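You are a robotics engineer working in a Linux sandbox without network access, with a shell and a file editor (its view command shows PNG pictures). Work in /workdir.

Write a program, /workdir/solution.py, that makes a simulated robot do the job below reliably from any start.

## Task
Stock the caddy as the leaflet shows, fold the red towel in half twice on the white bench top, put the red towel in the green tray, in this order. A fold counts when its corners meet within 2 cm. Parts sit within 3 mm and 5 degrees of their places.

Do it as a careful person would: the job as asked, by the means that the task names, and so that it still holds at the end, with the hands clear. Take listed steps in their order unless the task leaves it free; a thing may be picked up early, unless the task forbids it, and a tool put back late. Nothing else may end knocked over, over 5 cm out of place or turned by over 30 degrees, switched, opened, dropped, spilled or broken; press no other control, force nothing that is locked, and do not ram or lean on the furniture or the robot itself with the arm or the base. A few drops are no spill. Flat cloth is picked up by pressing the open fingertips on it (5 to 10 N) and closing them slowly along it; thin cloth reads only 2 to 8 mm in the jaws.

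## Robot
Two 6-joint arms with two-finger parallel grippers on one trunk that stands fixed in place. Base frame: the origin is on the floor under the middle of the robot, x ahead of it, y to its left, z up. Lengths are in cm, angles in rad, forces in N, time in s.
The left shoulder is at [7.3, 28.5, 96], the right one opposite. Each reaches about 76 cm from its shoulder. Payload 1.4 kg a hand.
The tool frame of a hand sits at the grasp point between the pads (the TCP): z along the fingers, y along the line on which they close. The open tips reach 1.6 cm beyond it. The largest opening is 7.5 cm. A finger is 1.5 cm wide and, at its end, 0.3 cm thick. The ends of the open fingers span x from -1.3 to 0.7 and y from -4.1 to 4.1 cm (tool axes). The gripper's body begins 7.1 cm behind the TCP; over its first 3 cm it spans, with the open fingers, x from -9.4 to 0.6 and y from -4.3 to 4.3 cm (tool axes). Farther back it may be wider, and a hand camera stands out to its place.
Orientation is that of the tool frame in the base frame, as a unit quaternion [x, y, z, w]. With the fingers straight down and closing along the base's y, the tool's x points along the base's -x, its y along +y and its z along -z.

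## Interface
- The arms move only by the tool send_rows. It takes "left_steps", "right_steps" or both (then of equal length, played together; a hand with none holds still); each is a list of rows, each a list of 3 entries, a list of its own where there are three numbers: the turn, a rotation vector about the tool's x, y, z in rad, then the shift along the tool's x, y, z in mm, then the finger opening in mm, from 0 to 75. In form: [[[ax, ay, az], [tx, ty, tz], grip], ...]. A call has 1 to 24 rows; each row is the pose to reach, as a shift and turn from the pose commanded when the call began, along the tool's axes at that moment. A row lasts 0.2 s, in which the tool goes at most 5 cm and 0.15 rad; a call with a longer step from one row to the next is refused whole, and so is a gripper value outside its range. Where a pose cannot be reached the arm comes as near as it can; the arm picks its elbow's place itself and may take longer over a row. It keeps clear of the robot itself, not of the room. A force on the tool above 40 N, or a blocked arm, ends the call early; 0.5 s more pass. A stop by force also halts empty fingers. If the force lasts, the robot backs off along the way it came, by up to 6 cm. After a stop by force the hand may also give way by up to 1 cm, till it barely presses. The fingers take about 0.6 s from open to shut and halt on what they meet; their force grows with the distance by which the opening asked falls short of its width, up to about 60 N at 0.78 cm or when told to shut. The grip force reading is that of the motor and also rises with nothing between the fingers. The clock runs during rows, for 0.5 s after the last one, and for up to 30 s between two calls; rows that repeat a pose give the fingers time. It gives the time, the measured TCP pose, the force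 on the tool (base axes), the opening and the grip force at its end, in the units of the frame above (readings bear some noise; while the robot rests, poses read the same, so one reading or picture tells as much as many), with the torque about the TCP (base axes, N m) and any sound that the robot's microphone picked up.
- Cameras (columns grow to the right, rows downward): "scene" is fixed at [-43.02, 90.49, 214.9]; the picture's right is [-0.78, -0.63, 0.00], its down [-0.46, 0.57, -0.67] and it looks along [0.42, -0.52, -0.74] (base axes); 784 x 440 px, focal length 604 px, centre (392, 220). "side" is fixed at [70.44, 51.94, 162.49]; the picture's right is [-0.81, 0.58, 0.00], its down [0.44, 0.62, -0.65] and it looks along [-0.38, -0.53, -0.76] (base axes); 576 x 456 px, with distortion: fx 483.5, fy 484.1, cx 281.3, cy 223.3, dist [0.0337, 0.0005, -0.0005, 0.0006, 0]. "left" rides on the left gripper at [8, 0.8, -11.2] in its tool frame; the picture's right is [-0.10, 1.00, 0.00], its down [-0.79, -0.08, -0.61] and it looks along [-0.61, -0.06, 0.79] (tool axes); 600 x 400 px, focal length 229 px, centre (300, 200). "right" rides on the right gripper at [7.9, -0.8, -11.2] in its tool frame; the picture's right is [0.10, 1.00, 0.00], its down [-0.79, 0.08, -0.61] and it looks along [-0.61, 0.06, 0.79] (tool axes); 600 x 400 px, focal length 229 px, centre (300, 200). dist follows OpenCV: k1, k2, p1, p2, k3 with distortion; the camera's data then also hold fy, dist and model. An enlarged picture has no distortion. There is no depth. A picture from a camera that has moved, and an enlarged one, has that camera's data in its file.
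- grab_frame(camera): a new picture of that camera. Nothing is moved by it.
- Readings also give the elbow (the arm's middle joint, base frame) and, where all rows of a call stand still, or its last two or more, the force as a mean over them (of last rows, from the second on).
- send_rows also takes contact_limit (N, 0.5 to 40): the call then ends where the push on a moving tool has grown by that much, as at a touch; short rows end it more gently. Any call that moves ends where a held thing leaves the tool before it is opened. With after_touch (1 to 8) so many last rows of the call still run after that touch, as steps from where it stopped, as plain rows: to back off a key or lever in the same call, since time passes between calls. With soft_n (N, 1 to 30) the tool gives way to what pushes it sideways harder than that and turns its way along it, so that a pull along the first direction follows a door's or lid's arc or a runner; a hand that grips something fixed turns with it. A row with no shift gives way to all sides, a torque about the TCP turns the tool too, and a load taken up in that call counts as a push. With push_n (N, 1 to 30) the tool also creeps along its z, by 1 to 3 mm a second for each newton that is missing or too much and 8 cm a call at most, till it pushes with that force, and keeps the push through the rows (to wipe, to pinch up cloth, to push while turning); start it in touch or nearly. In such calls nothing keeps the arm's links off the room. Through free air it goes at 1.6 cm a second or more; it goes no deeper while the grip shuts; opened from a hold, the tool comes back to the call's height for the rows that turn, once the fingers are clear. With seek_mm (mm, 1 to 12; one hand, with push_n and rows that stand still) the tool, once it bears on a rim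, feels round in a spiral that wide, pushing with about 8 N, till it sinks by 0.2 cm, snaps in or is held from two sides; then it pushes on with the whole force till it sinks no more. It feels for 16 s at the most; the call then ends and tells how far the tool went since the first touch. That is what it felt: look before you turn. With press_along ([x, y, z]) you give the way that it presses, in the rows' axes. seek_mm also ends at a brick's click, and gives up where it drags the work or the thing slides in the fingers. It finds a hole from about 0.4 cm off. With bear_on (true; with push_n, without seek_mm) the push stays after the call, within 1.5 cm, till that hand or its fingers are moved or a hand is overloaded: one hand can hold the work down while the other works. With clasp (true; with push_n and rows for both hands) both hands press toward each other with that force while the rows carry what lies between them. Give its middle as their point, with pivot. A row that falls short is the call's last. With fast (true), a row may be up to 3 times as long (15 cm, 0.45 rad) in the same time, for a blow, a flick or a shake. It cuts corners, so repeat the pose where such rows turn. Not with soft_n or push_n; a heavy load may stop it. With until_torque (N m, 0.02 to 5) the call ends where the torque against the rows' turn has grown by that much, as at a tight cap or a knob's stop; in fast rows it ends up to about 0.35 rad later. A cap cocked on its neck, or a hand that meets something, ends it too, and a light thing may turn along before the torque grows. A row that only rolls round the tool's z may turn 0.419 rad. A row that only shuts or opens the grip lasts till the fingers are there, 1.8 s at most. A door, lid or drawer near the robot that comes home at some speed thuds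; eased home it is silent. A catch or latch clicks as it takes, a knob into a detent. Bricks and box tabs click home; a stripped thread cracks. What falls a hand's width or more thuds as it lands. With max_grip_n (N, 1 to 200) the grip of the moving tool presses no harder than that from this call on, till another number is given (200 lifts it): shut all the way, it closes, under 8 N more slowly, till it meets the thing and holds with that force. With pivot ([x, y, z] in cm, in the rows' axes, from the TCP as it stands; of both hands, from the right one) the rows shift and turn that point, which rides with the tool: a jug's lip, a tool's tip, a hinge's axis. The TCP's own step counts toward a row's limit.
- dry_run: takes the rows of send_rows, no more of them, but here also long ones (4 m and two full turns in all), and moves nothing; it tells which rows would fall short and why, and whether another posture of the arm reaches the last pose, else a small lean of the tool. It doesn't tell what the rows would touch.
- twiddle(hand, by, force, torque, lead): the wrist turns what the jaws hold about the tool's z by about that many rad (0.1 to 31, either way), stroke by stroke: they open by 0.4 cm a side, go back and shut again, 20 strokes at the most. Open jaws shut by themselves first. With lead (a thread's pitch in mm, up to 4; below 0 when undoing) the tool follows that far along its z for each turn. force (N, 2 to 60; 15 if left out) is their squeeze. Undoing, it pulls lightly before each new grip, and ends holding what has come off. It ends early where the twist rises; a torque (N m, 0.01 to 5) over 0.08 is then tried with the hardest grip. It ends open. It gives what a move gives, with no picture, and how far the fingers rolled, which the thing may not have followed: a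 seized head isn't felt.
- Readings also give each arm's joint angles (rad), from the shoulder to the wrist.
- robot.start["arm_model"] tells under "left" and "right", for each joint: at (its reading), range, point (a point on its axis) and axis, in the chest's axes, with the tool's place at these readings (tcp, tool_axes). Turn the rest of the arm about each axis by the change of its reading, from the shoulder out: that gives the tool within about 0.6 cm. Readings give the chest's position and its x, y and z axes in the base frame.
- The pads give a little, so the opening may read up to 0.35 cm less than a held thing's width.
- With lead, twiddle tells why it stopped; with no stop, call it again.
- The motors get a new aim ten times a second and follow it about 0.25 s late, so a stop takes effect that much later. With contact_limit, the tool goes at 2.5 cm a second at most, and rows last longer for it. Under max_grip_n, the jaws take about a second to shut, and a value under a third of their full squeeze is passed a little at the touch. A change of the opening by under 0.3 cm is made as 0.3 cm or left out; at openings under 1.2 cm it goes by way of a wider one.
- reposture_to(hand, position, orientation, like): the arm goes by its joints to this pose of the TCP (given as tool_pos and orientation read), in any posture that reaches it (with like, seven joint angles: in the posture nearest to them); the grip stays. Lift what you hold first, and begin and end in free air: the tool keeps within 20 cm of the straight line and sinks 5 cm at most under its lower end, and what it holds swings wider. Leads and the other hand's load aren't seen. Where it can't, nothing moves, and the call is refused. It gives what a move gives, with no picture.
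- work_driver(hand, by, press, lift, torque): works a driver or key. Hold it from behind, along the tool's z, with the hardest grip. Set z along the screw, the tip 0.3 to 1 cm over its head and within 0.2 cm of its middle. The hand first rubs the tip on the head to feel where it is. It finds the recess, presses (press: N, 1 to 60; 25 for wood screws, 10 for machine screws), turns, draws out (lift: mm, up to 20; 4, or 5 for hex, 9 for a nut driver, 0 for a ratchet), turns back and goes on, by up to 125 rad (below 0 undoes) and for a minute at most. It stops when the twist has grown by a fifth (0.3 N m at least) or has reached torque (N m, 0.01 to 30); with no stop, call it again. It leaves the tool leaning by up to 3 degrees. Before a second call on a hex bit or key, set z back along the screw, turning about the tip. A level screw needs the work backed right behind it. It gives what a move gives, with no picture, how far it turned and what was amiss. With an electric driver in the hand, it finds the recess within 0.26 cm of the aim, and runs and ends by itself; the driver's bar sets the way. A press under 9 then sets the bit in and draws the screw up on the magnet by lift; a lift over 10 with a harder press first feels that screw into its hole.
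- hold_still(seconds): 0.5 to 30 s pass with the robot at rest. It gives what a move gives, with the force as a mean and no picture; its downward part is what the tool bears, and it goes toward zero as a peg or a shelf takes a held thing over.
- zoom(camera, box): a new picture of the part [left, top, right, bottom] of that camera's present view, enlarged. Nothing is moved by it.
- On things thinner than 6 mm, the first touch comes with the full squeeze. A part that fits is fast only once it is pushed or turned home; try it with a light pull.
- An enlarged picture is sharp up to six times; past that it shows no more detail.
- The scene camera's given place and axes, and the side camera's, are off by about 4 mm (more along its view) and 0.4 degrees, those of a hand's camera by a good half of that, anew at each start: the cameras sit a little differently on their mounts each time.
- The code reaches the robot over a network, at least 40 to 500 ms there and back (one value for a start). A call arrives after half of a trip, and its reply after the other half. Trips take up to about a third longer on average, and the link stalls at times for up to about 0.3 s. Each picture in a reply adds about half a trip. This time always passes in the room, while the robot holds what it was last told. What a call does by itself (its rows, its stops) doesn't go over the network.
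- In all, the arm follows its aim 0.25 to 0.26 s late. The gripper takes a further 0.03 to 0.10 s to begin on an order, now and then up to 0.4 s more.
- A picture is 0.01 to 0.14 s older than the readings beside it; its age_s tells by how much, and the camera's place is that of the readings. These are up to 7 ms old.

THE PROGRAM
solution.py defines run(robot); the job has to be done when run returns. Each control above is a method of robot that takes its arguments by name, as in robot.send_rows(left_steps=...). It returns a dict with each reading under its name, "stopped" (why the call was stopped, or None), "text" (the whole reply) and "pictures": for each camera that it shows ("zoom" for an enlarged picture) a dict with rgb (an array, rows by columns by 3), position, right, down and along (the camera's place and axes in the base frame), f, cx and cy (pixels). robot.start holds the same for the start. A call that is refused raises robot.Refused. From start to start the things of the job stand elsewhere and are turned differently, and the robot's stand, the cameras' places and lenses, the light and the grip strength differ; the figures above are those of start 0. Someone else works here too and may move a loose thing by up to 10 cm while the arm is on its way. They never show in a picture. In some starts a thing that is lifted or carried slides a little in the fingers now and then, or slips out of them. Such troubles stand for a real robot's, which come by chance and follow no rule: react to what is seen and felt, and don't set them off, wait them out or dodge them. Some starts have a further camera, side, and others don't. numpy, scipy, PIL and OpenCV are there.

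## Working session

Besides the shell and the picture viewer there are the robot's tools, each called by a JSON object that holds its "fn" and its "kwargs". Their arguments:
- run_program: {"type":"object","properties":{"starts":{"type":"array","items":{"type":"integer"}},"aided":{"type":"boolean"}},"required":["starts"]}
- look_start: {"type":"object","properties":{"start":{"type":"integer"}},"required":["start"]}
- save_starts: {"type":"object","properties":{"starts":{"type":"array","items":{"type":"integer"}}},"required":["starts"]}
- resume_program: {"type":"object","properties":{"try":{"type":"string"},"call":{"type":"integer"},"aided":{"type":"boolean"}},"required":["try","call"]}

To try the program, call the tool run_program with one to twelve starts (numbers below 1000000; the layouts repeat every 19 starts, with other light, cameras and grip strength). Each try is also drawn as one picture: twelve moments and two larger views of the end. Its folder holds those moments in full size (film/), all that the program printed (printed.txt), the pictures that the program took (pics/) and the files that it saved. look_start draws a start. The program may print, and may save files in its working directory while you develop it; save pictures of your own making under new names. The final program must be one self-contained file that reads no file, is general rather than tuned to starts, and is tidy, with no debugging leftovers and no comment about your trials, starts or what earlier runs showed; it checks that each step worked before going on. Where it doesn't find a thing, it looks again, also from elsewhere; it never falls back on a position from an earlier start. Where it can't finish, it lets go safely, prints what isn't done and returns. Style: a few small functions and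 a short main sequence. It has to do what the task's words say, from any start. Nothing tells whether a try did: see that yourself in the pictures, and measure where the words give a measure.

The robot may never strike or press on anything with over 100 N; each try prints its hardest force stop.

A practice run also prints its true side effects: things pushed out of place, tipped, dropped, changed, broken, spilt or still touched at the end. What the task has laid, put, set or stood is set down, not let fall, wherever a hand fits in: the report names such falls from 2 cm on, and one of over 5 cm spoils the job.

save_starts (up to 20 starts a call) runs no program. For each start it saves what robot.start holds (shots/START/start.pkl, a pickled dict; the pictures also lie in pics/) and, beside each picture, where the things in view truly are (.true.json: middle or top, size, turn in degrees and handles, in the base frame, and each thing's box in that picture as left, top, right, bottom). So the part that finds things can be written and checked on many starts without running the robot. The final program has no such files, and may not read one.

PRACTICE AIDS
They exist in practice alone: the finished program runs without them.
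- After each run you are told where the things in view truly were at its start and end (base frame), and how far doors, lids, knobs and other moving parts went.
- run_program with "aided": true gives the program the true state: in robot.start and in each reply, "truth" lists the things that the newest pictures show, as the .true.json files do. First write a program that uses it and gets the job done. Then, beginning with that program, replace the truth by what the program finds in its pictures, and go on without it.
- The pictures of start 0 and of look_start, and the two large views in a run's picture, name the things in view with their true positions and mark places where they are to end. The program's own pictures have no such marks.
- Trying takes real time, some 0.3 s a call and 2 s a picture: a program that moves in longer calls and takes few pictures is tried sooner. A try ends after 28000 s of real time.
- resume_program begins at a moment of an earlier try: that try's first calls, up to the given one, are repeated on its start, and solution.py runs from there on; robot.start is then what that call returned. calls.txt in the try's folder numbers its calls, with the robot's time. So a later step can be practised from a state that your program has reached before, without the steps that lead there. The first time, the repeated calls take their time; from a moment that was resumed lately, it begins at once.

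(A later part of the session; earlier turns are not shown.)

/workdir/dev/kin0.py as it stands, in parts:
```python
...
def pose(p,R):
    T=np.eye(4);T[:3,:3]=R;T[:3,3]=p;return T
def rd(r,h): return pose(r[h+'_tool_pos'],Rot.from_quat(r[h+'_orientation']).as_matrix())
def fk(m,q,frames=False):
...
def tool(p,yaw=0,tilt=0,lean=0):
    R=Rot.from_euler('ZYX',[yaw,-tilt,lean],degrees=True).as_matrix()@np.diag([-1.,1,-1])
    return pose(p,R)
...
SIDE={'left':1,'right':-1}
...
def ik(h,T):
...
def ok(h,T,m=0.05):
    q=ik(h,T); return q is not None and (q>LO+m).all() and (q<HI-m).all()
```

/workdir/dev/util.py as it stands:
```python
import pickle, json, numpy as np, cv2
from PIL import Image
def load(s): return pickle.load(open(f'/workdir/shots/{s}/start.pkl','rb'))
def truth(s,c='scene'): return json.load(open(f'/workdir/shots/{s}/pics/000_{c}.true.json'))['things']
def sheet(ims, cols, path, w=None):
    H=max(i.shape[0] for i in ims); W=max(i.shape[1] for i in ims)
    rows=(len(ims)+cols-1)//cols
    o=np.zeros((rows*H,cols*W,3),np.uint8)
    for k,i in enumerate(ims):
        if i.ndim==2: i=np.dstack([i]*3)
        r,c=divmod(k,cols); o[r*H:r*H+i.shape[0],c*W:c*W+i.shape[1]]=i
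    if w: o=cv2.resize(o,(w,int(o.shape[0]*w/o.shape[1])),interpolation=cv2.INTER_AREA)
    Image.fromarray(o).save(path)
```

View /workdir/v/a.png

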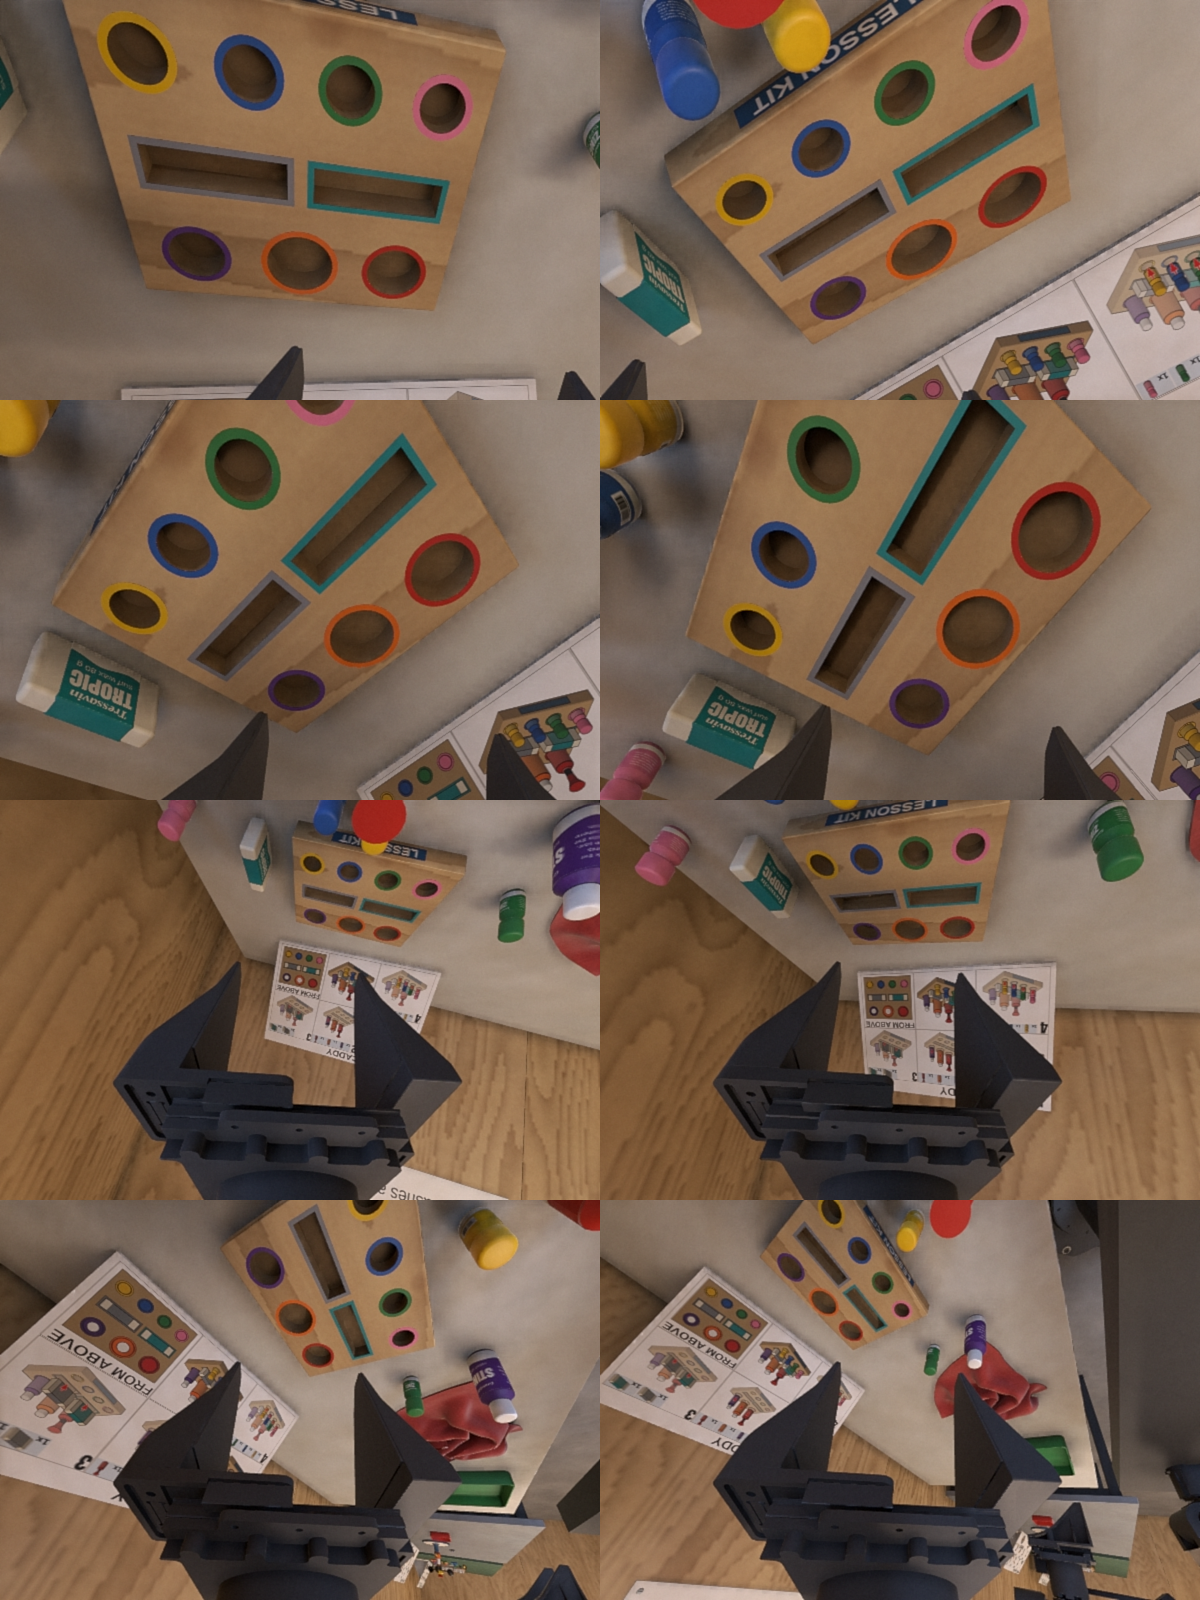

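View /workdir/v/b.png

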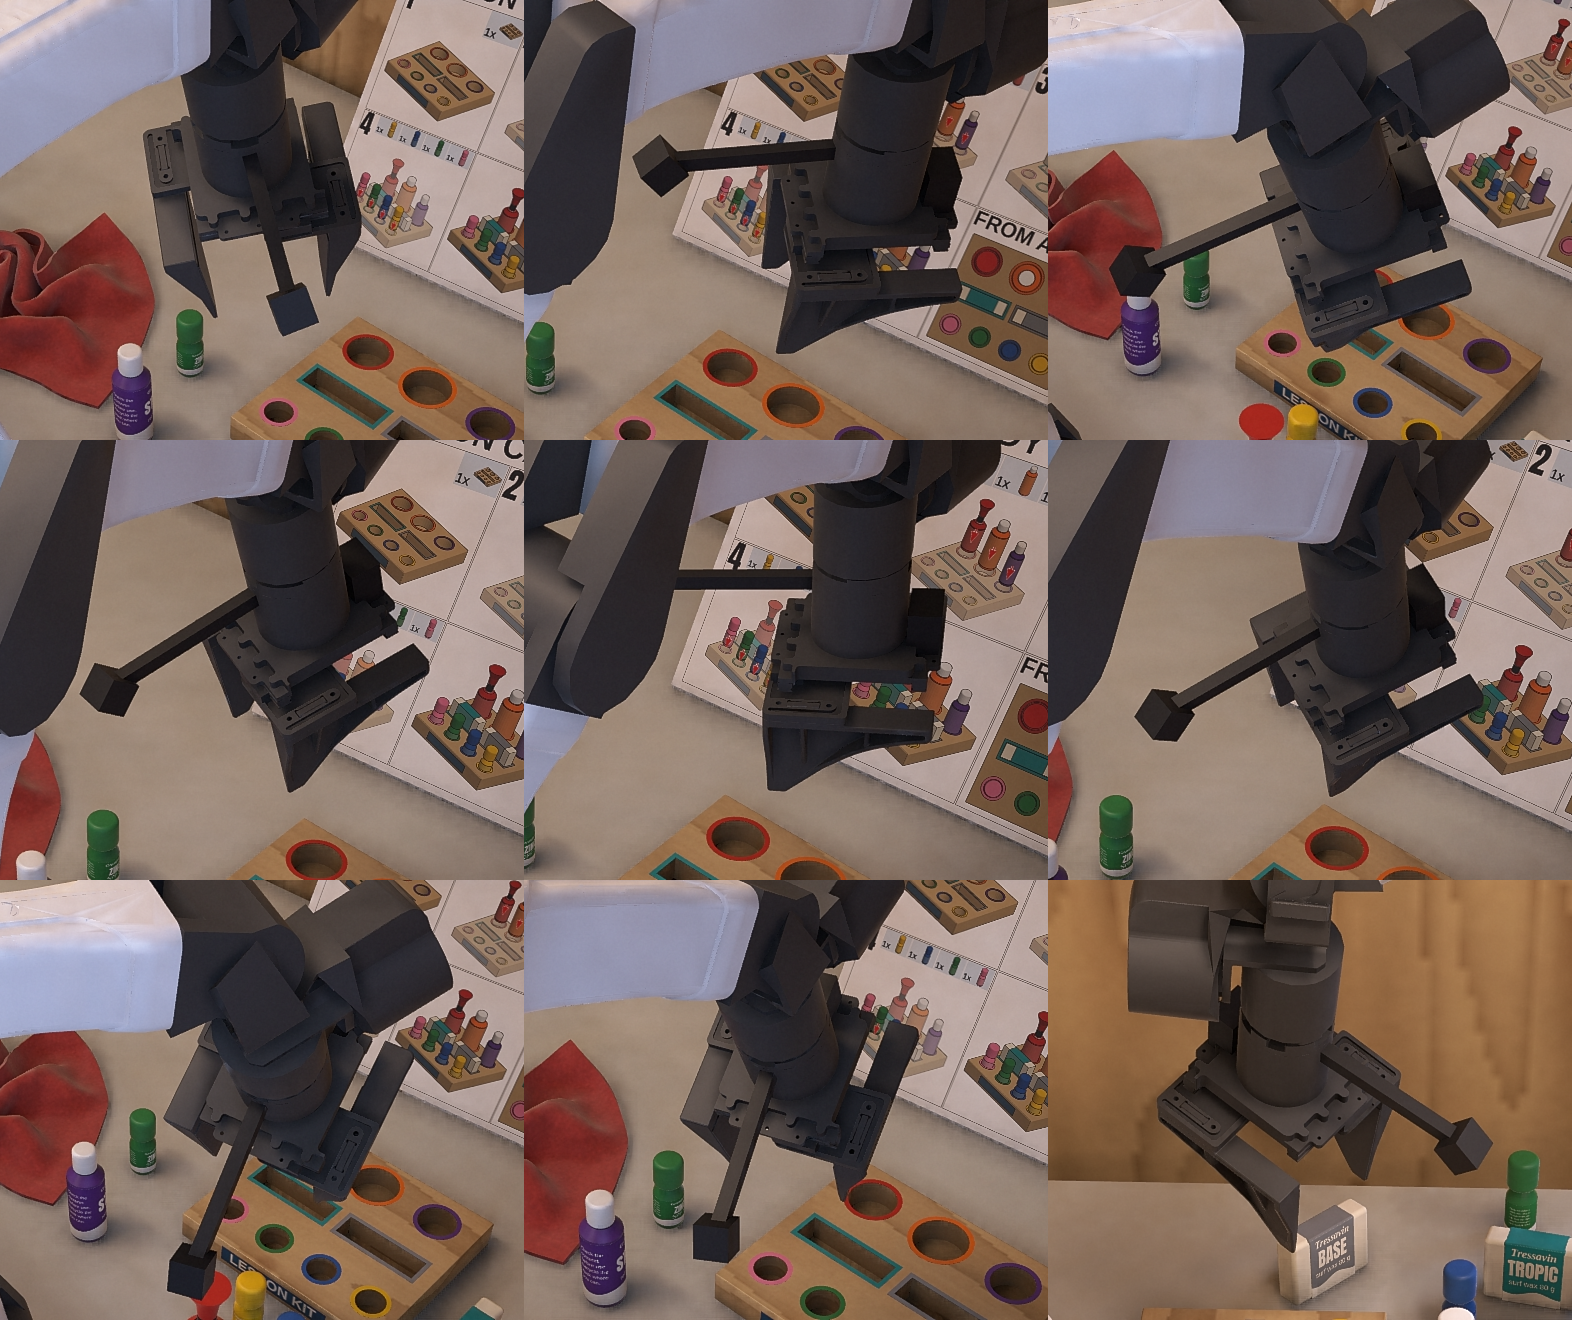

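```bash
cd /workdir/dev; cat >> util.py <<'E'
def proj(c,P):
    d=np.asarray(P,float)-c['position'];z=d@c['along']
    x=d@c['right']/z;y=d@c['down']/z
    if 'dist' in c:
        k1,k2,p1,p2,k3=c['dist'];r=x*x+y*y;g=1+k1*r+k2*r*r+k3*r**3
        x,y=x*g+2*p1*x*y+p2*(r+2*x*x),y*g+p1*(r+2*y*y)+2*p2*x*y
    return np.stack([c['cx']+c['f']*x,c['cy']+c.get('fy',c['f'])*y],-1)
def rect(c,x0,x1,y0,y1,z,res):
    X,Y=np.meshgrid(np.arange(x1,x0,-res),np.arange(y1,y0,-res),indexing='ij')
    uv=proj(c,np.stack([X,Y,X*0+z],-1)).astype(np.float32)-.5
    return cv2.remap(c['rgb'],uv[...,0],uv[...,1],cv2.INTER_CUBIC)
def pic(path):
    c={k:(np.array(v) if isinstance(v,list) else v) for k,v in json.load(open(path+'.json')).items()}
    c['rgb']=np.array(Image.open(path+'.png').convert('RGB'));return c
E
python3 -c "
from util import *
c=pic('../runs/002_start4/pics/006_zoom')
im=rect(c,53.1-12,53.1+12,-35.5-13,-35.5+13,77,.025)
for k in range(0,1100,40):
    im[k:k+1,::4]=255; im[::4,k:k+1]=255
Image.fromarray(im).save('../v/a.png')"
```

```text
(no output)
```

View /workdir/v/a.png

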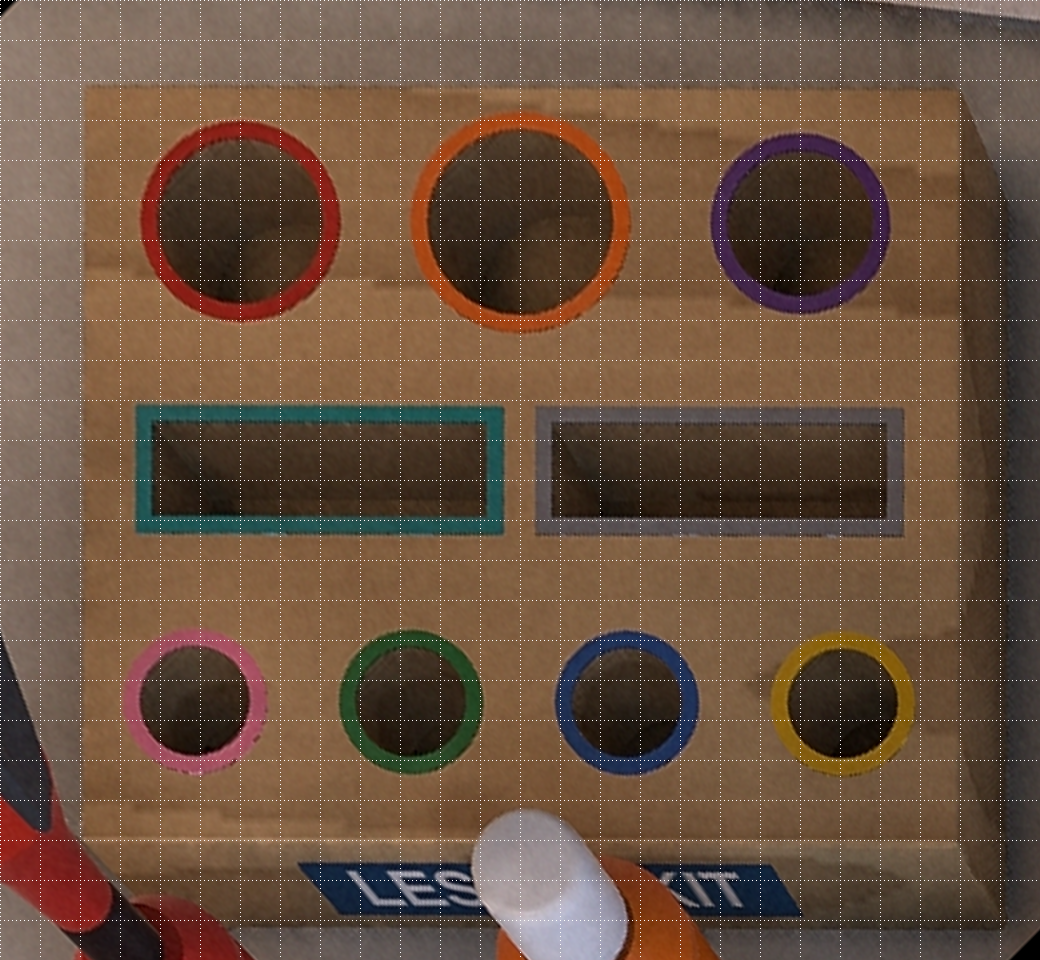

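```bash
cd /workdir/dev; cat > fit0.py <<'E'
from util import *; from kin0 import *
from scipy import ndimage as ndi
from scipy.optimize import least_squares
np.set_printoptions(precision=2,suppress=True,linewidth=160)
POCK={'horn':(6.2,7,2.1),'lotion':(6.2,0,2.35),'spray':(6.2,-7,1.85),'teal':(0,5,0),'grey':(0,-5,0),'pink':(-5.8,8.1,1.4),'green':(-5.8,2.7,1.4),'blue':(-5.8,-2.7,1.4),'yellow':(-5.8,-8.1,1.4)}
COL={'horn':(130,30,22),'lotion':(165,72,22),'spray':(65,35,72),'teal':(30,92,85),'grey':(98,88,92),'pink':(168,80,100),'green':(40,85,38),'blue':(38,60,108),'yellow':(155,112,18)}
def rim(n,off,k=32):
    x,y,r=POCK[n]
    if r:
        a=np.arange(k)*2*np.pi/k;N=np.stack([np.cos(a),np.sin(a),0*a],1);return [x,y,0]+N*(r+off),N
    P=[];N=[]
    for s in(-1,1):
        for t in np.linspace(-4,4,k//2-4):P.append([x+s*(1.2+off),y+t,0]);N.append([s,0,0])
        for t in np.linspace(-1,1,4):P.append([x+t,y+s*(4.2+off),0]);N.append([0,s,0])
    return np.array(P),np.array(N,float)
def chroma(a):
    l=np.log(np.asarray(a,np.float32)+12);return l-.8*l.mean(-1,keepdims=True)
def camT(c): return pose(c['position'],np.stack([c['right'],c['down'],c['along']],1))
def withT(c,T): return dict(c,position=T[:3,3],right=T[:3,0],down=T[:3,1],along=T[:3,2])
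def nudge(T,x): return T@pose(x[3:],Rot.from_rotvec(x[:3]).as_matrix())
def sample(im,uv):
    uv=(uv-.5).astype(np.float32);return cv2.remap(im,uv[...,0],uv[...,1],cv2.INTER_LINEAR,borderValue=0)
def fitcam(c,C):
    ch=chroma(c['rgb']);L={n:np.exp(-((ch-chroma(COL[n]))**2).sum(-1)/.09).astype(np.float32) for n in POCK}
    T=camT(c);best=(-1,)
    Lb={n:cv2.GaussianBlur(L[n],(0,0),c['f']/120) for n in L}
    g=np.radians(np.arange(-7,7.1,.5));G=np.stack(np.meshgrid(g,g),-1).reshape(-1,1,2)*c['f']
    for rz in np.radians([-5,-2.5,0,2.5,5]):
        cc=withT(c,nudge(T,[0,0,rz,0,0,0]))
        s=sum(np.sqrt(sample(Lb[n],proj(cc,rim(n,.2)[0]+C)+G).mean(1)) for n in POCK)
        k=s.argmax()
        if s[k]>best[0]: best=(s[k],nudge(T,[G[k,0,1]/c['f'],-G[k,0,0]/c['f'],rz,0,0,0]))
    T=best[1]
    for rng in(1.0,.8,.5,.3,.25):
        cc=withT(c,T);PP=[];Q=[];NN=[];W=[]
        d=np.linspace(-rng-.4,rng+.4,int((2*rng+.8)/.025)+1)
        for n in POCK:
            P,N=rim(n,.2);P=P+C
            S=sample(L[n],proj(cc,P[:,None]+N[:,None]*d[:,None]))
            S=ndi.gaussian_filter1d(S,4,axis=1,order=2)*-1+ndi.gaussian_filter1d(S,7,axis=1,order=2)*-3
            S[:,:12]=0;S[:,-12:]=0
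            k=S.argmax(1);w=S.max(1)
            q=proj(cc,P+N*d[k,None]);t=proj(cc,P+np.cross(N,[0,0,.05]))-proj(cc,P);t/=np.linalg.norm(t,axis=1)[:,None]
            ok_=(w>.006)&(q>3).all(1)&(q[:,0]<597)&(q[:,1]<397)
            PP+=[P[ok_]];Q+=[q[ok_]];NN+=[t[ok_][:,::-1]*[1,-1]]
        P,Q,N=map(np.concatenate,(PP,Q,NN))
        f=lambda x:((proj(withT(c,nudge(T,x)),P)-Q)*N).sum(1)*229/c['f']
        r=least_squares(f,np.zeros(6),loss='cauchy',f_scale=rng*1.5,x_scale=[.05]*3+[1]*3);T=nudge(T,r.x)
    return T,len(P),np.median(abs(r.fun))
if __name__=='__main__':
  out={}
  for s in (0,7,18):
    C=np.array([t for t in truth(s) if t['name']=='white bench top'][0]['top'])+[-8.5,-37.5,3]
    out[s]=[]
    for e in pickle.load(open(f'../runs/003_start{s}/log.pkl','rb')):
        if e['cam']!='right':continue
        c=e['pic'];T,n,m=fitcam(c,C);T0=camT(c);tool0=rd(e['r'],'right');tool1=T@np.linalg.inv(T0)@tool0
        out[s].append((e,T,n,m))
        if s==7: print(e['tag'],n,round(m,2),'dp',tool1[:3,3]-tool0[:3,3],'rot base',np.degrees(Rot.from_matrix(T[:3,:3]@T0[:3,:3].T).as_rotvec()),'tool',np.degrees(Rot.from_matrix(tool0[:3,:3].T@tool1[:3,:3]).as_rotvec()),np.array(e['r']['right_joint angles'])[[0,1,3,4,5,6]])
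  pickle.dump(out,open('cal.pkl','wb'))
E
time python3 fit0.py
```

```text
cal 199 0.61 dp [-0.78 -0.08  0.3 ] rot base [-0.33 -1.71  1.69] tool [-0.72 -2.03 -1.12] [-0.02 -0.63  2.32  0.79  1.78 -0.05]
cal 264 0.47 dp [-0.07  0.2   0.41] rot base [-1.04 -0.57  1.58] tool [-0.1  -0.96 -1.72] [ 0.21 -0.05  2.08  0.65  1.88  0.44]
cal 249 0.53 dp [0.37 0.03 0.47] rot base [-0.13 -0.57  2.32] tool [-0.15 -0.5  -2.34] [-0.13  0.41  1.46  1.03  1.37 -1.06]
cal 211 0.54 dp [-0.7  -0.11  0.36] rot base [ 0.22 -2.46  1.45] tool [ 1.22 -2.03 -1.6 ] [ 0.07 -0.26  1.84  1.24  1.47 -0.76]
cal 191 0.49 dp [-1.27 -0.51  0.07] rot base [-0.34 -3.24  1.45] tool [ 0.88 -2.46 -2.42] [-0.61 -0.31  1.83  1.44  1.03 -1.11]
cal 259 0.45 dp [-0.03  0.22  0.44] rot base [-1.06 -1.36  1.76] tool [ 0.61 -0.94 -2.2 ] [ 0.01  0.18  1.49  1.2   1.38 -0.03]
zcad 288 0.17 dp [0.08 0.02 0.22] rot base [-0.75 -1.37  1.72] tool [ 0.32 -0.98 -2.09] [ 0.01  0.18  1.49  1.2   1.38 -0.03]
cal 254 0.51 dp [-0.01  0.03  0.59] rot base [-0.88 -1.09  1.79] tool [ 0.34 -0.73 -2.12] [-0.27 -0.02  1.99  0.7   1.3  -0.85]
cal 261 0.66 dp [-0.35  0.08  0.41] rot base [-0.61 -1.57  2.07] tool [-0.8  -1.3  -2.19] [-0.24  0.39  1.25  1.43  1.5   0.59]
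cal 270 0.51 dp [-0.29  0.05  0.52] rot base [-0.53 -0.76  1.87] tool [-1.04 -0.21 -1.8 ] [0.09 0.13 1.69 1.01 1.76 1.37]
cal 276 0.37 dp [0.05 0.25 0.36] rot base [-0.32 -0.32  1.87] tool [-0.48 -0.81 -1.68] [0.05 0.38 1.53 1.13 1.92 0.68]
cal 269 0.48 dp [0.18 0.18 0.35] rot base [-0.11 -0.15  2.16] tool [-0.47 -0.24 -2.11] [0.01 0.59 1.15 1.43 1.74 1.43]
cal 210 0.78 dp [-0.7  -0.34  0.72] rot base [-0.77 -1.44  2.21] tool [-1.08 -0.87 -2.37] [-0.43 -0.37  2.    1.1   1.35  0.28]
zcad 285 0.12 dp [-0.11 -0.07  0.34] rot base [-1.06 -1.05  1.86] tool [-0.52 -0.83 -2.17] [-0.43 -0.37  2.    1.1   1.35  0.28]
cal 259 0.64 dp [-0.2   0.06  0.54] rot base [-1.06 -1.27  1.87] tool [-0.38 -1.02 -2.24] [-0.04  0.23  1.4   1.18  1.44  0.68]
cal 251 0.51 dp [0.17 0.07 0.49] rot base [-0.46 -0.93  2.12] tool [ 0.22 -0.57 -2.28] [-0.15  0.3   1.62  0.92  1.35 -0.99]
cal 225 0.67 dp [-0.3  -0.22  0.52] rot base [-0.98 -1.47  1.77] tool [-0.01 -1.2  -2.19] [-0.53 -0.23  2.18  0.68  1.13 -0.7 ]
cal 275 0.41 dp [0.09 0.17 0.43] rot base [-0.89 -0.54  1.68] tool [ 0.02 -0.71 -1.85] [0.13 0.28 1.57 0.97 1.66 0.54]
cal 234 0.3 dp [0.02 0.02 0.22] rot base [-0.71 -0.99  2.07] tool [-0.48 -0.33 -2.33] [-0.18  0.62  1.26  1.02  1.33  0.96]
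cal 265 0.36 dp [-0.1   0.05  0.36] rot base [-0.77 -0.81  1.79] tool [-0.68 -0.73 -1.86] [0.08 0.25 1.68 0.85 1.7  0.91]
zcad 265 0.2 dp [0.   0.   0.27] rot base [-0.7  -0.66  1.72] tool [-0.59 -0.6  -1.78] [0.08 0.25 1.68 0.85 1.7  0.91]
cal 248 0.47 dp [-0.01  0.32  0.41] rot base [-1.04 -1.16  1.8 ] tool [ 0.66 -1.02 -2.05] [0.13 0.24 1.46 1.2  1.55 0.05]
cal 232 0.54 dp [-0.01  0.38  0.44] rot base [-0.67  0.37  1.28] tool [-0.16 -0.24 -1.46] [0.56 0.33 1.52 1.17 2.18 1.36]
cal 245 0.59 dp [0.04 0.64 0.44] rot base [-0.66  0.23  1.62] tool [-0.04 -0.45 -1.71] [0.46 0.45 1.23 1.38 2.03 0.95]
cal 259 0.58 dp [-0.09  0.09  0.53] rot base [-0.82 -0.84  2.05] tool [-0.07 -1.1  -2.09] [-0.17  0.07  1.81  0.88  1.63 -0.07]
cal 250 0.61 dp [-0.    0.36  0.44] rot base [-0.66  0.14  1.37] tool [-0.21 -0.4  -1.46] [0.46 0.35 1.45 1.17 2.08 1.2 ]
cal 252 0.48 dp [0.18 0.13 0.28] rot base [-0.61 -0.26  1.86] tool [-0.17 -0.6  -1.88] [-0.03  0.66  1.1   1.29  1.66  1.06]
zcad 253 0.19 dp [0.04 0.03 0.17] rot base [-0.36 -0.8   1.97] tool [-0.77 -0.62 -1.92] [-0.03  0.66  1.1   1.29  1.66  1.06]
cal 160 0.39 dp [-0.46  0.68  0.6 ] rot base [-0.62  0.16  1.18] tool [-0.42 -0.3  -1.24] [ 0.76 -0.12  2.05  1.25  2.27  1.83]
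cal 271 0.46 dp [-0.06  0.15  0.48] rot base [-0.3  -0.57  1.91] tool [-0.62 -0.63 -1.81] [-0.02  0.32  1.45  1.26  1.74  0.84]
cal 161 0.48 dp [-0.8   0.28  0.16] rot base [-0.5  -2.05  1.36] tool [ 0.05 -2.18 -1.25] [ 0.8  -0.38  2.13  0.99  2.05  0.52]
cal 243 0.32 dp [0.   0.21 0.26] rot base [-1.27 -1.14  1.84] tool [-0.08 -1.01 -2.29] [0.03 0.29 1.7  0.73 1.49 0.53]
cal 247 0.56 dp [0.36 0.1  0.32] rot base [ 0.39 -0.29  2.38] tool [-0.45 -0.82 -2.23] [-0.04  0.59  1.26  1.07  1.53 -0.86]
cal 230 0.54 dp [0.   0.2  0.49] rot base [-0.29 -1.37  2.28] tool [ 0.94 -0.22 -2.49] [-0.04 -0.04  2.04  0.96  1.39 -1.51]
zcad 252 0.18 dp [0.08 0.3  0.23] rot base [-0.36 -1.58  2.06] tool [ 1.18 -0.13 -2.34] [-0.04 -0.04  2.04  0.96  1.39 -1.51]
cal 247 0.44 dp [-0.05  0.41  0.16] rot base [-0.21 -0.97  1.78] tool [ 1.21 -0.64 -1.51] [ 0.36  0.44  1.51  1.15  1.84 -0.74]
cal 198 0.52 dp [-0.92 -0.41  0.18] rot base [-0.34 -2.81  1.48] tool [-0.22 -2.44 -2.04] [-0.45 -0.41  2.08  1.03  1.11 -0.55]
cal 169 0.54 dp [-0.51  0.64  0.81] rot base [-0.85 -0.1   1.44] tool [-0.1  -0.6  -1.56] [ 0.75 -0.13  1.85  1.22  2.17  0.88]
cal 258 0.64 dp [-0.03  0.31  0.63] rot base [-0.89 -0.54  1.94] tool [ 0.01 -0.75 -2.07] [0.15 0.09 1.64 1.08 1.71 0.39]
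cal 269 0.42 dp [-0.01  0.14  0.35] rot base [-0.96 -0.68  1.76] tool [-0.28 -0.84 -1.92] [0.16 0.28 1.6  0.91 1.71 0.76]
cal 243 0.52 dp [-0.11  0.26  0.48] rot base [-1.16 -1.36  1.78] tool [ 0.44 -0.99 -2.28] [ 0.05 -0.13  2.13  0.64  1.46 -0.2 ]
zcad 278 0.17 dp [0.05 0.19 0.39] rot base [-1.09 -1.23  1.78] tool [ 0.34 -0.88 -2.23] [ 0.05 -0.13  2.13  0.64  1.46 -0.2 ]
real	0m17.468s
user	0m16.233s
sys	0m0.909s
```

```bash
cd /workdir/dev; cat > fit1.py <<'E'
from fit0 import *
D=pickle.load(open('cal.pkl','rb'))
def info(c,T,C):
    P=np.concatenate([rim(n,.2)[0] for n in POCK])+C
    q=proj(withT(c,T),P);ok_=(q>0).all(1)&(q[:,0]<600)&(q[:,1]<400);P=P[ok_]
    J=np.stack([((proj(withT(c,nudge(T,np.eye(6)[i]*1e-4)),P)-proj(withT(c,T),P))/1e-4).ravel() for i in range(6)],1)
    return np.linalg.cholesky(J.T@J/len(P)).T*229/c['f']
def diff(A,B):
    D=np.linalg.inv(A)@B;return np.r_[Rot.from_matrix(D[:3,:3]).as_rotvec(),D[:3,3]]
for s in D:
    m=load(s)['arm_model']['right']
    C=np.array([t for t in truth(s) if t['name']=='white bench top'][0]['top'])+[-8.5,-37.5,3]
    E=[]
    for e,T,n,_ in D[s]:
        q=np.array(e['r']['right_joint angles']);T0,F=fk(m,q,True)
        ax=[F[i][:3,:3]@m['axis'][i] for i in range(7)];pt=[F[i][:3,:3]@(np.array(m['point'][i])+[0,0,96])+F[i][:3,3] for i in range(7)]
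        W=T0[:3,3]-T0[:3,:3]@[4.4,0,10]
        ms=[(1.0,W,7),(.5,pt[4],4),(1.0,(pt[3]+pt[4])/2,4),(1.2,(pt[1]+pt[3])/2,2)]
        tau=np.array([sum(np.cross(p-pt[i],[0,0,-9.8*mm])@ax[i]/100 for mm,p,k in ms if i<k) for i in range(7)])
        E.append((q,np.linalg.inv(T0)@camT(e['pic']),T,info(e['pic'],T,C),tau,e['tag']))
    J=[0,1,3,4,5,6]
    def pred(x,q,X,tau):
        qq=q.copy();qq[J]+=x[:6]+x[18:24]*tau[J]+x[24:30]*np.tanh(tau[J]/.05)+x[30:36]*(q[J]-np.array([0,.2,1.6,1.1,1.57,0]))
        B=pose([6,-30,92],np.eye(3))
        return nudge(B,x[6:12])@np.linalg.inv(B)@fk(m,qq)@nudge(X,x[12:18])
    for name,use in [('off',[0]),('off+cam',[0,2]),('off+cam+base',[0,1,2]),('off+cam+comp',[0,2,3]),('off+cam+comp+back',[0,2,3,4]),('all',[0,1,2,3,4]),('all+scale',[0,1,2,3,4,5])]:
        sig=np.concatenate([np.array(v)*(1 if k in use else 1e-4) for k,v in enumerate([[.05]*6,[.01]*3+[.5]*3,[.004]*3+[.25]*3,[.02]*6,[.01]*6,[.02]*6])])
        f=lambda y:np.concatenate([L@diff(T,pred(y*sig,q,X,tau))/.5 for q,X,T,L,tau,_ in E]+[y])
        r=least_squares(f,np.zeros(36),max_nfev=8);x=r.x*sig
        res=np.array([diff(T,pred(x,q,X,tau)) for q,X,T,L,tau,_ in E])
        print(s,name,'px',np.sqrt((r.fun[:-36]**2).sum()/len(E)).round(2)*.5,'rot',np.degrees(res[:,:3].std(0)),'pos',res[:,3:].std(0))
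        if name in('off+cam','all'):print('    off',np.degrees(x[:6]),'base',np.degrees(x[6:9]),x[9:12],'cam',np.degrees(x[12:15]),x[15:18],'\n    comp',np.degrees(x[18:24]),'back',np.degrees(x[24:30]))
E
time python3 fit1.py
```

```text
0 off px 2.395 rot [0.44 0.52 0.7 ] pos [0.46 0.26 0.28]
0 off+cam px 1.8 rot [0.52 0.62 0.87] pos [0.54 0.31 0.24]
    off [-0.2   0.27  0.25 -2.53 -0.35 -3.44] base [ 0.  0. -0.] [-0.  0. -0.] cam [-0.75  0.29  0.25] [-0.11 -0.05 -0.65] 
    comp [-0.  0. -0. -0.  0. -0.] back [ 0. -0. -0. -0.  0.  0.]
0 off+cam+base px 0.64 rot [0.2  0.19 0.16] pos [0.12 0.14 0.12]
0 off+cam+comp px 0.965 rot [0.34 0.4  0.38] pos [0.36 0.24 0.25]
0 off+cam+comp+back px 0.965 rot [0.33 0.4  0.38] pos [0.36 0.23 0.25]
0 all px 0.615 rot [0.18 0.18 0.13] pos [0.13 0.14 0.12]
    off [ 0.07 -0.65 -0.22 -3.01 -0.27 -3.33] base [ 0.15 -0.48  0.  ] [-0.99 -0.03 -0.17] cam [-0.01  0.04 -0.02] [ 0.11 -0.04  0.01] 
    comp [0.   0.05 0.08 0.05 0.44 0.  ] back [-0.   -0.03 -0.01  0.02 -0.01  0.  ]
0 all+scale px 0.57 rot [0.18 0.18 0.14] pos [0.12 0.13 0.11]
7 off px 1.23 rot [0.49 0.41 0.36] pos [0.31 0.26 0.39]
7 off+cam px 0.765 rot [0.51 0.4  0.33] pos [0.3  0.29 0.31]
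    off [ 0.2   0.09 -0.26 -0.22 -0.11 -1.83] base [ 0. -0.  0.] [-0.  0.  0.] cam [-0.36 -0.11 -0.12] [ 0.11  0.2  -0.32] 
    comp [-0.  0. -0. -0. -0. -0.] back [-0. -0.  0.  0. -0. -0.]
7 off+cam+base px 0.675 rot [0.45 0.36 0.28] pos [0.24 0.27 0.27]
7 off+cam+comp px 0.735 rot [0.47 0.38 0.29] pos [0.28 0.28 0.31]
7 off+cam+comp+back px 0.73 rot [0.47 0.38 0.29] pos [0.28 0.28 0.31]
7 all px 0.64 rot [0.43 0.36 0.26] pos [0.25 0.26 0.27]
    off [ 0.13  0.26  0.76 -0.56 -0.07 -1.9 ] base [ 0.14 -1.17  0.01] [-0.1   0.03 -0.34] cam [-0.13 -0.09 -0.1 ] [ 0.11  0.26 -0.15] 
    comp [-0.    0.04 -0.14  0.31  0.72 -0.  ] back [ 0.    0.01  0.03  0.04 -0.03 -0.  ]
7 all+scale px 0.585 rot [0.43 0.33 0.26] pos [0.24 0.27 0.23]
18 off px 2.8 rot [0.79 0.74 0.66] pos [0.68 0.5  0.47]
18 off+cam px 1.105 rot [0.73 0.62 0.57] pos [0.51 0.45 0.34]
    off [ 0.45 -0.09  0.45 -1.11  0.47 -1.79] base [0. 0. 0.] [-0.  0. -0.] cam [-0.25 -0.2  -0.19] [ 0.09  0.48 -1.23] 
    comp [-0.  0. -0. -0.  0. -0.] back [-0. -0.  0. -0.  0. -0.]
18 off+cam+base px 0.88 rot [0.74 0.64 0.54] pos [0.5  0.45 0.33]
18 off+cam+comp px 1.005 rot [0.74 0.63 0.51] pos [0.51 0.44 0.35]
18 off+cam+comp+back px 0.99 rot [0.74 0.63 0.51] pos [0.51 0.44 0.35]
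18 all px 0.86 rot [0.75 0.65 0.56] pos [0.5  0.45 0.33]
    off [ 0.17  0.76  0.25 -1.47  0.58 -1.93] base [ 0.17 -0.83  0.01] [-0.59  0.21  0.26] cam [-0.   -0.13 -0.12] [ 0.04  0.27 -0.78] 
    comp [ 0.   -0.03 -0.03  0.23  1.04 -0.01] back [ 0.    0.03  0.01  0.07 -0.05 -0.03]
18 all+scale px 0.795 rot [0.76 0.63 0.51] pos [0.48 0.45 0.31]
real	0m54.766s
user	1m5.782s
sys	0m0.135s
```

```bash
cd /workdir/dev; cat > x0.py <<'E'
import pickle,time
class X:
    def __init__(s,robot):
        s.robot=robot;s.r=robot.start;s.log=[];s.grip={'left':75,'right':75}
        s.cmd={h:rd(s.r,h) for h in SIDE};s.cams=dict(robot.start['pictures']);s.t0=time.time()
    def T(s,h): return rd(s.r,h)
    def towel(s): return [t for t in s.r['truth'] if t['name']=='red towel'][0]
    def bench(s): return np.array([t for t in s.r['truth'] if t['name']=='white bench top'][0]['top'])
    def path(s,P,grip=None,**kw):
        n=len(next(iter(P.values())))
        if grip: s.grip.update(grip)
        for a in range(0,n,24):
            args={}
            for h in P:
                A=np.linalg.inv(s.cmd[h]);R=[]
                for T in P[h][a:a+24]:
                    D=A@T;R.append([Rot.from_matrix(D[:3,:3]).as_rotvec().tolist(),(D[:3,3]*10).tolist(),s.grip[h]])
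                args[h+'_steps']=R;s.cmd[h]=P[h][a:a+24][-1]
            s.r=s.robot.send_rows(**args,**kw)
            if s.r['stopped'] or 'push_n' in kw:
                for h in P: s.cmd[h]=s.T(h)
            if s.r['stopped']: print('STOP',s.r['stopped']);break
    def go(s,grip=None,step=3.5,**kw):
        G={h:kw.pop(h) for h in SIDE if h in kw};n=1;D={}
        for h in G:
            G[h]=G[h] if isinstance(G[h],list) else [G[h]]
            for T in G[h]:
                if not ok(h,T,0): print('unreachable',h,T[:3,3].round(1),ik(h,T))
        P={h:[] for h in G};prev={h:s.cmd[h] for h in G}
        for k in range(len(next(iter(G.values())))):
            n=1
            for h in G:
                d=np.linalg.inv(prev[h])@G[h][k];D[h]=(Rot.from_matrix(d[:3,:3]).as_rotvec(),d[:3,3])
                n=max(n,int(np.ceil(np.linalg.norm(D[h][0])/.12)),int(np.ceil(np.linalg.norm(D[h][1])/step)))
            for h in G:
                P[h]+=[prev[h]@pose(D[h][1]*i/n,Rot.from_rotvec(D[h][0]*i/n).as_matrix()) for i in range(1,n+1)];prev[h]=G[h][k]
        s.path(P,grip,**kw)
    def close(s,hands,widths,**kw):
        s.r=s.robot.send_rows(**{h+'_steps':[[[0,0,0],[0,0,0],float(w)] for w in widths] for h in hands},**kw)
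        for h in hands: s.grip[h]=float(widths[-1])
        if 'push_n' in kw:
            for h in hands: s.cmd[h]=s.T(h)
    def snap(s,cam,box=None,tag=''):
        r=s.robot.grab_frame(camera=cam) if box is None else s.robot.zoom(camera=cam,box=box)
        p=r['pictures'][cam if box is None else 'zoom']
        s.log.append(dict(tag=tag,cam=cam,pic=p,truth=r.get('truth'),r={k:v for k,v in s.r.items() if k not in('pictures','truth','arm_model')}))
        if 'truth' in r: s.r['truth']=r['truth']
    def zoom(s,cam,P,rad,tag=''):
        c=s.cams[cam];H,W=c['rgb'].shape[:2];d=np.array(P)-c['position'];z=d@c['along']
        u=c['cx']+c['f']*(d@c['right'])/z;v=c['cy']+c['f']*(d@c['down'])/z;w=c['f']*rad/z
        s.snap(cam,[max(0,u-w),max(0,v-w),min(W,u+w),min(H,v+w)],tag)
    def say(s,tag):
        r=s.r;t=[t for t in r['truth'] if t['name']=='red towel']
        print(tag,r['t'],round(time.time()-s.t0),*[f"{h[0]}:{r[h+'_tool_pos']} F{r[h+'_ft_force']} w{r[h+'_width']}" for h in SIDE],*([t[0]['own_corners'],t[0]['lies_open'],t[0]['top_z']] if t else []))
    def save(s): pickle.dump(s.log,open('log.pkl','wb'))
E
cat > e2.py <<'E'
def run(robot):
    x=X(robot)
    try: main(x)
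    finally: x.save()
def main(x):
    tw=x.towel();C=np.array(tw['own_corners']);mid=np.array(tw['centre'])
    x.go(left=tool([mid[0]-8,25,97]),right=tool([mid[0]-8,-22,97]))
    x.zoom('scene',mid,18);x.zoom('side',mid,18)
    x.go(left=tool([mid[0]-3,mid[1]+3,93],-30,5));x.snap('left',[100,0,500,266])
    G={}
    for h,k,yaw in(('left',0,-20),('right',3,20)):
        d=(mid-C[k])[:2];d/=np.linalg.norm(d);G[h]=(C[k][:2]+d*2.0,yaw)
    at=lambda z,tilt=10:{h:tool([*G[h][0],z],G[h][1],tilt) for h in G}
    x.go(**at(84),grip={'left':40,'right':40});x.go(**at(77.5));x.say('hover')
    x.snap('left');x.snap('right')
    for h in G:
        x.close([h],[40]*8,push_n=6);x.say('pushed');print(x.r['text'].split('chest')[0][-200:])
        x.close([h],list(np.linspace(36,0,10))+[0]*2,push_n=6);x.say('closed')
    x.zoom('scene',mid,20)
    x.go(**at(82),step=2);x.say('up');x.snap('left');x.snap('right');x.zoom('scene',mid,20)
    B=x.bench();xx=B[0]-18
    hold=lambda xx,z,w=28,tilt=20:{h:tool([xx,B[1]-1+SIDE[h]*w/2,z],-20*SIDE[h],tilt) for h in G}
    x.go(**hold(xx,95,24),step=2.5);x.say('up');x.zoom('scene',[xx,B[1],85],25)
    x.go(**hold(xx,107,26,35),step=2.5);x.say('up');x.zoom('scene',[xx,B[1],90],25);x.zoom('side',[xx,B[1],90],25);x.snap('left');x.snap('right')
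E
cat kin0.py x0.py e2.py > ../solution.py
```

```text
(no output)
```

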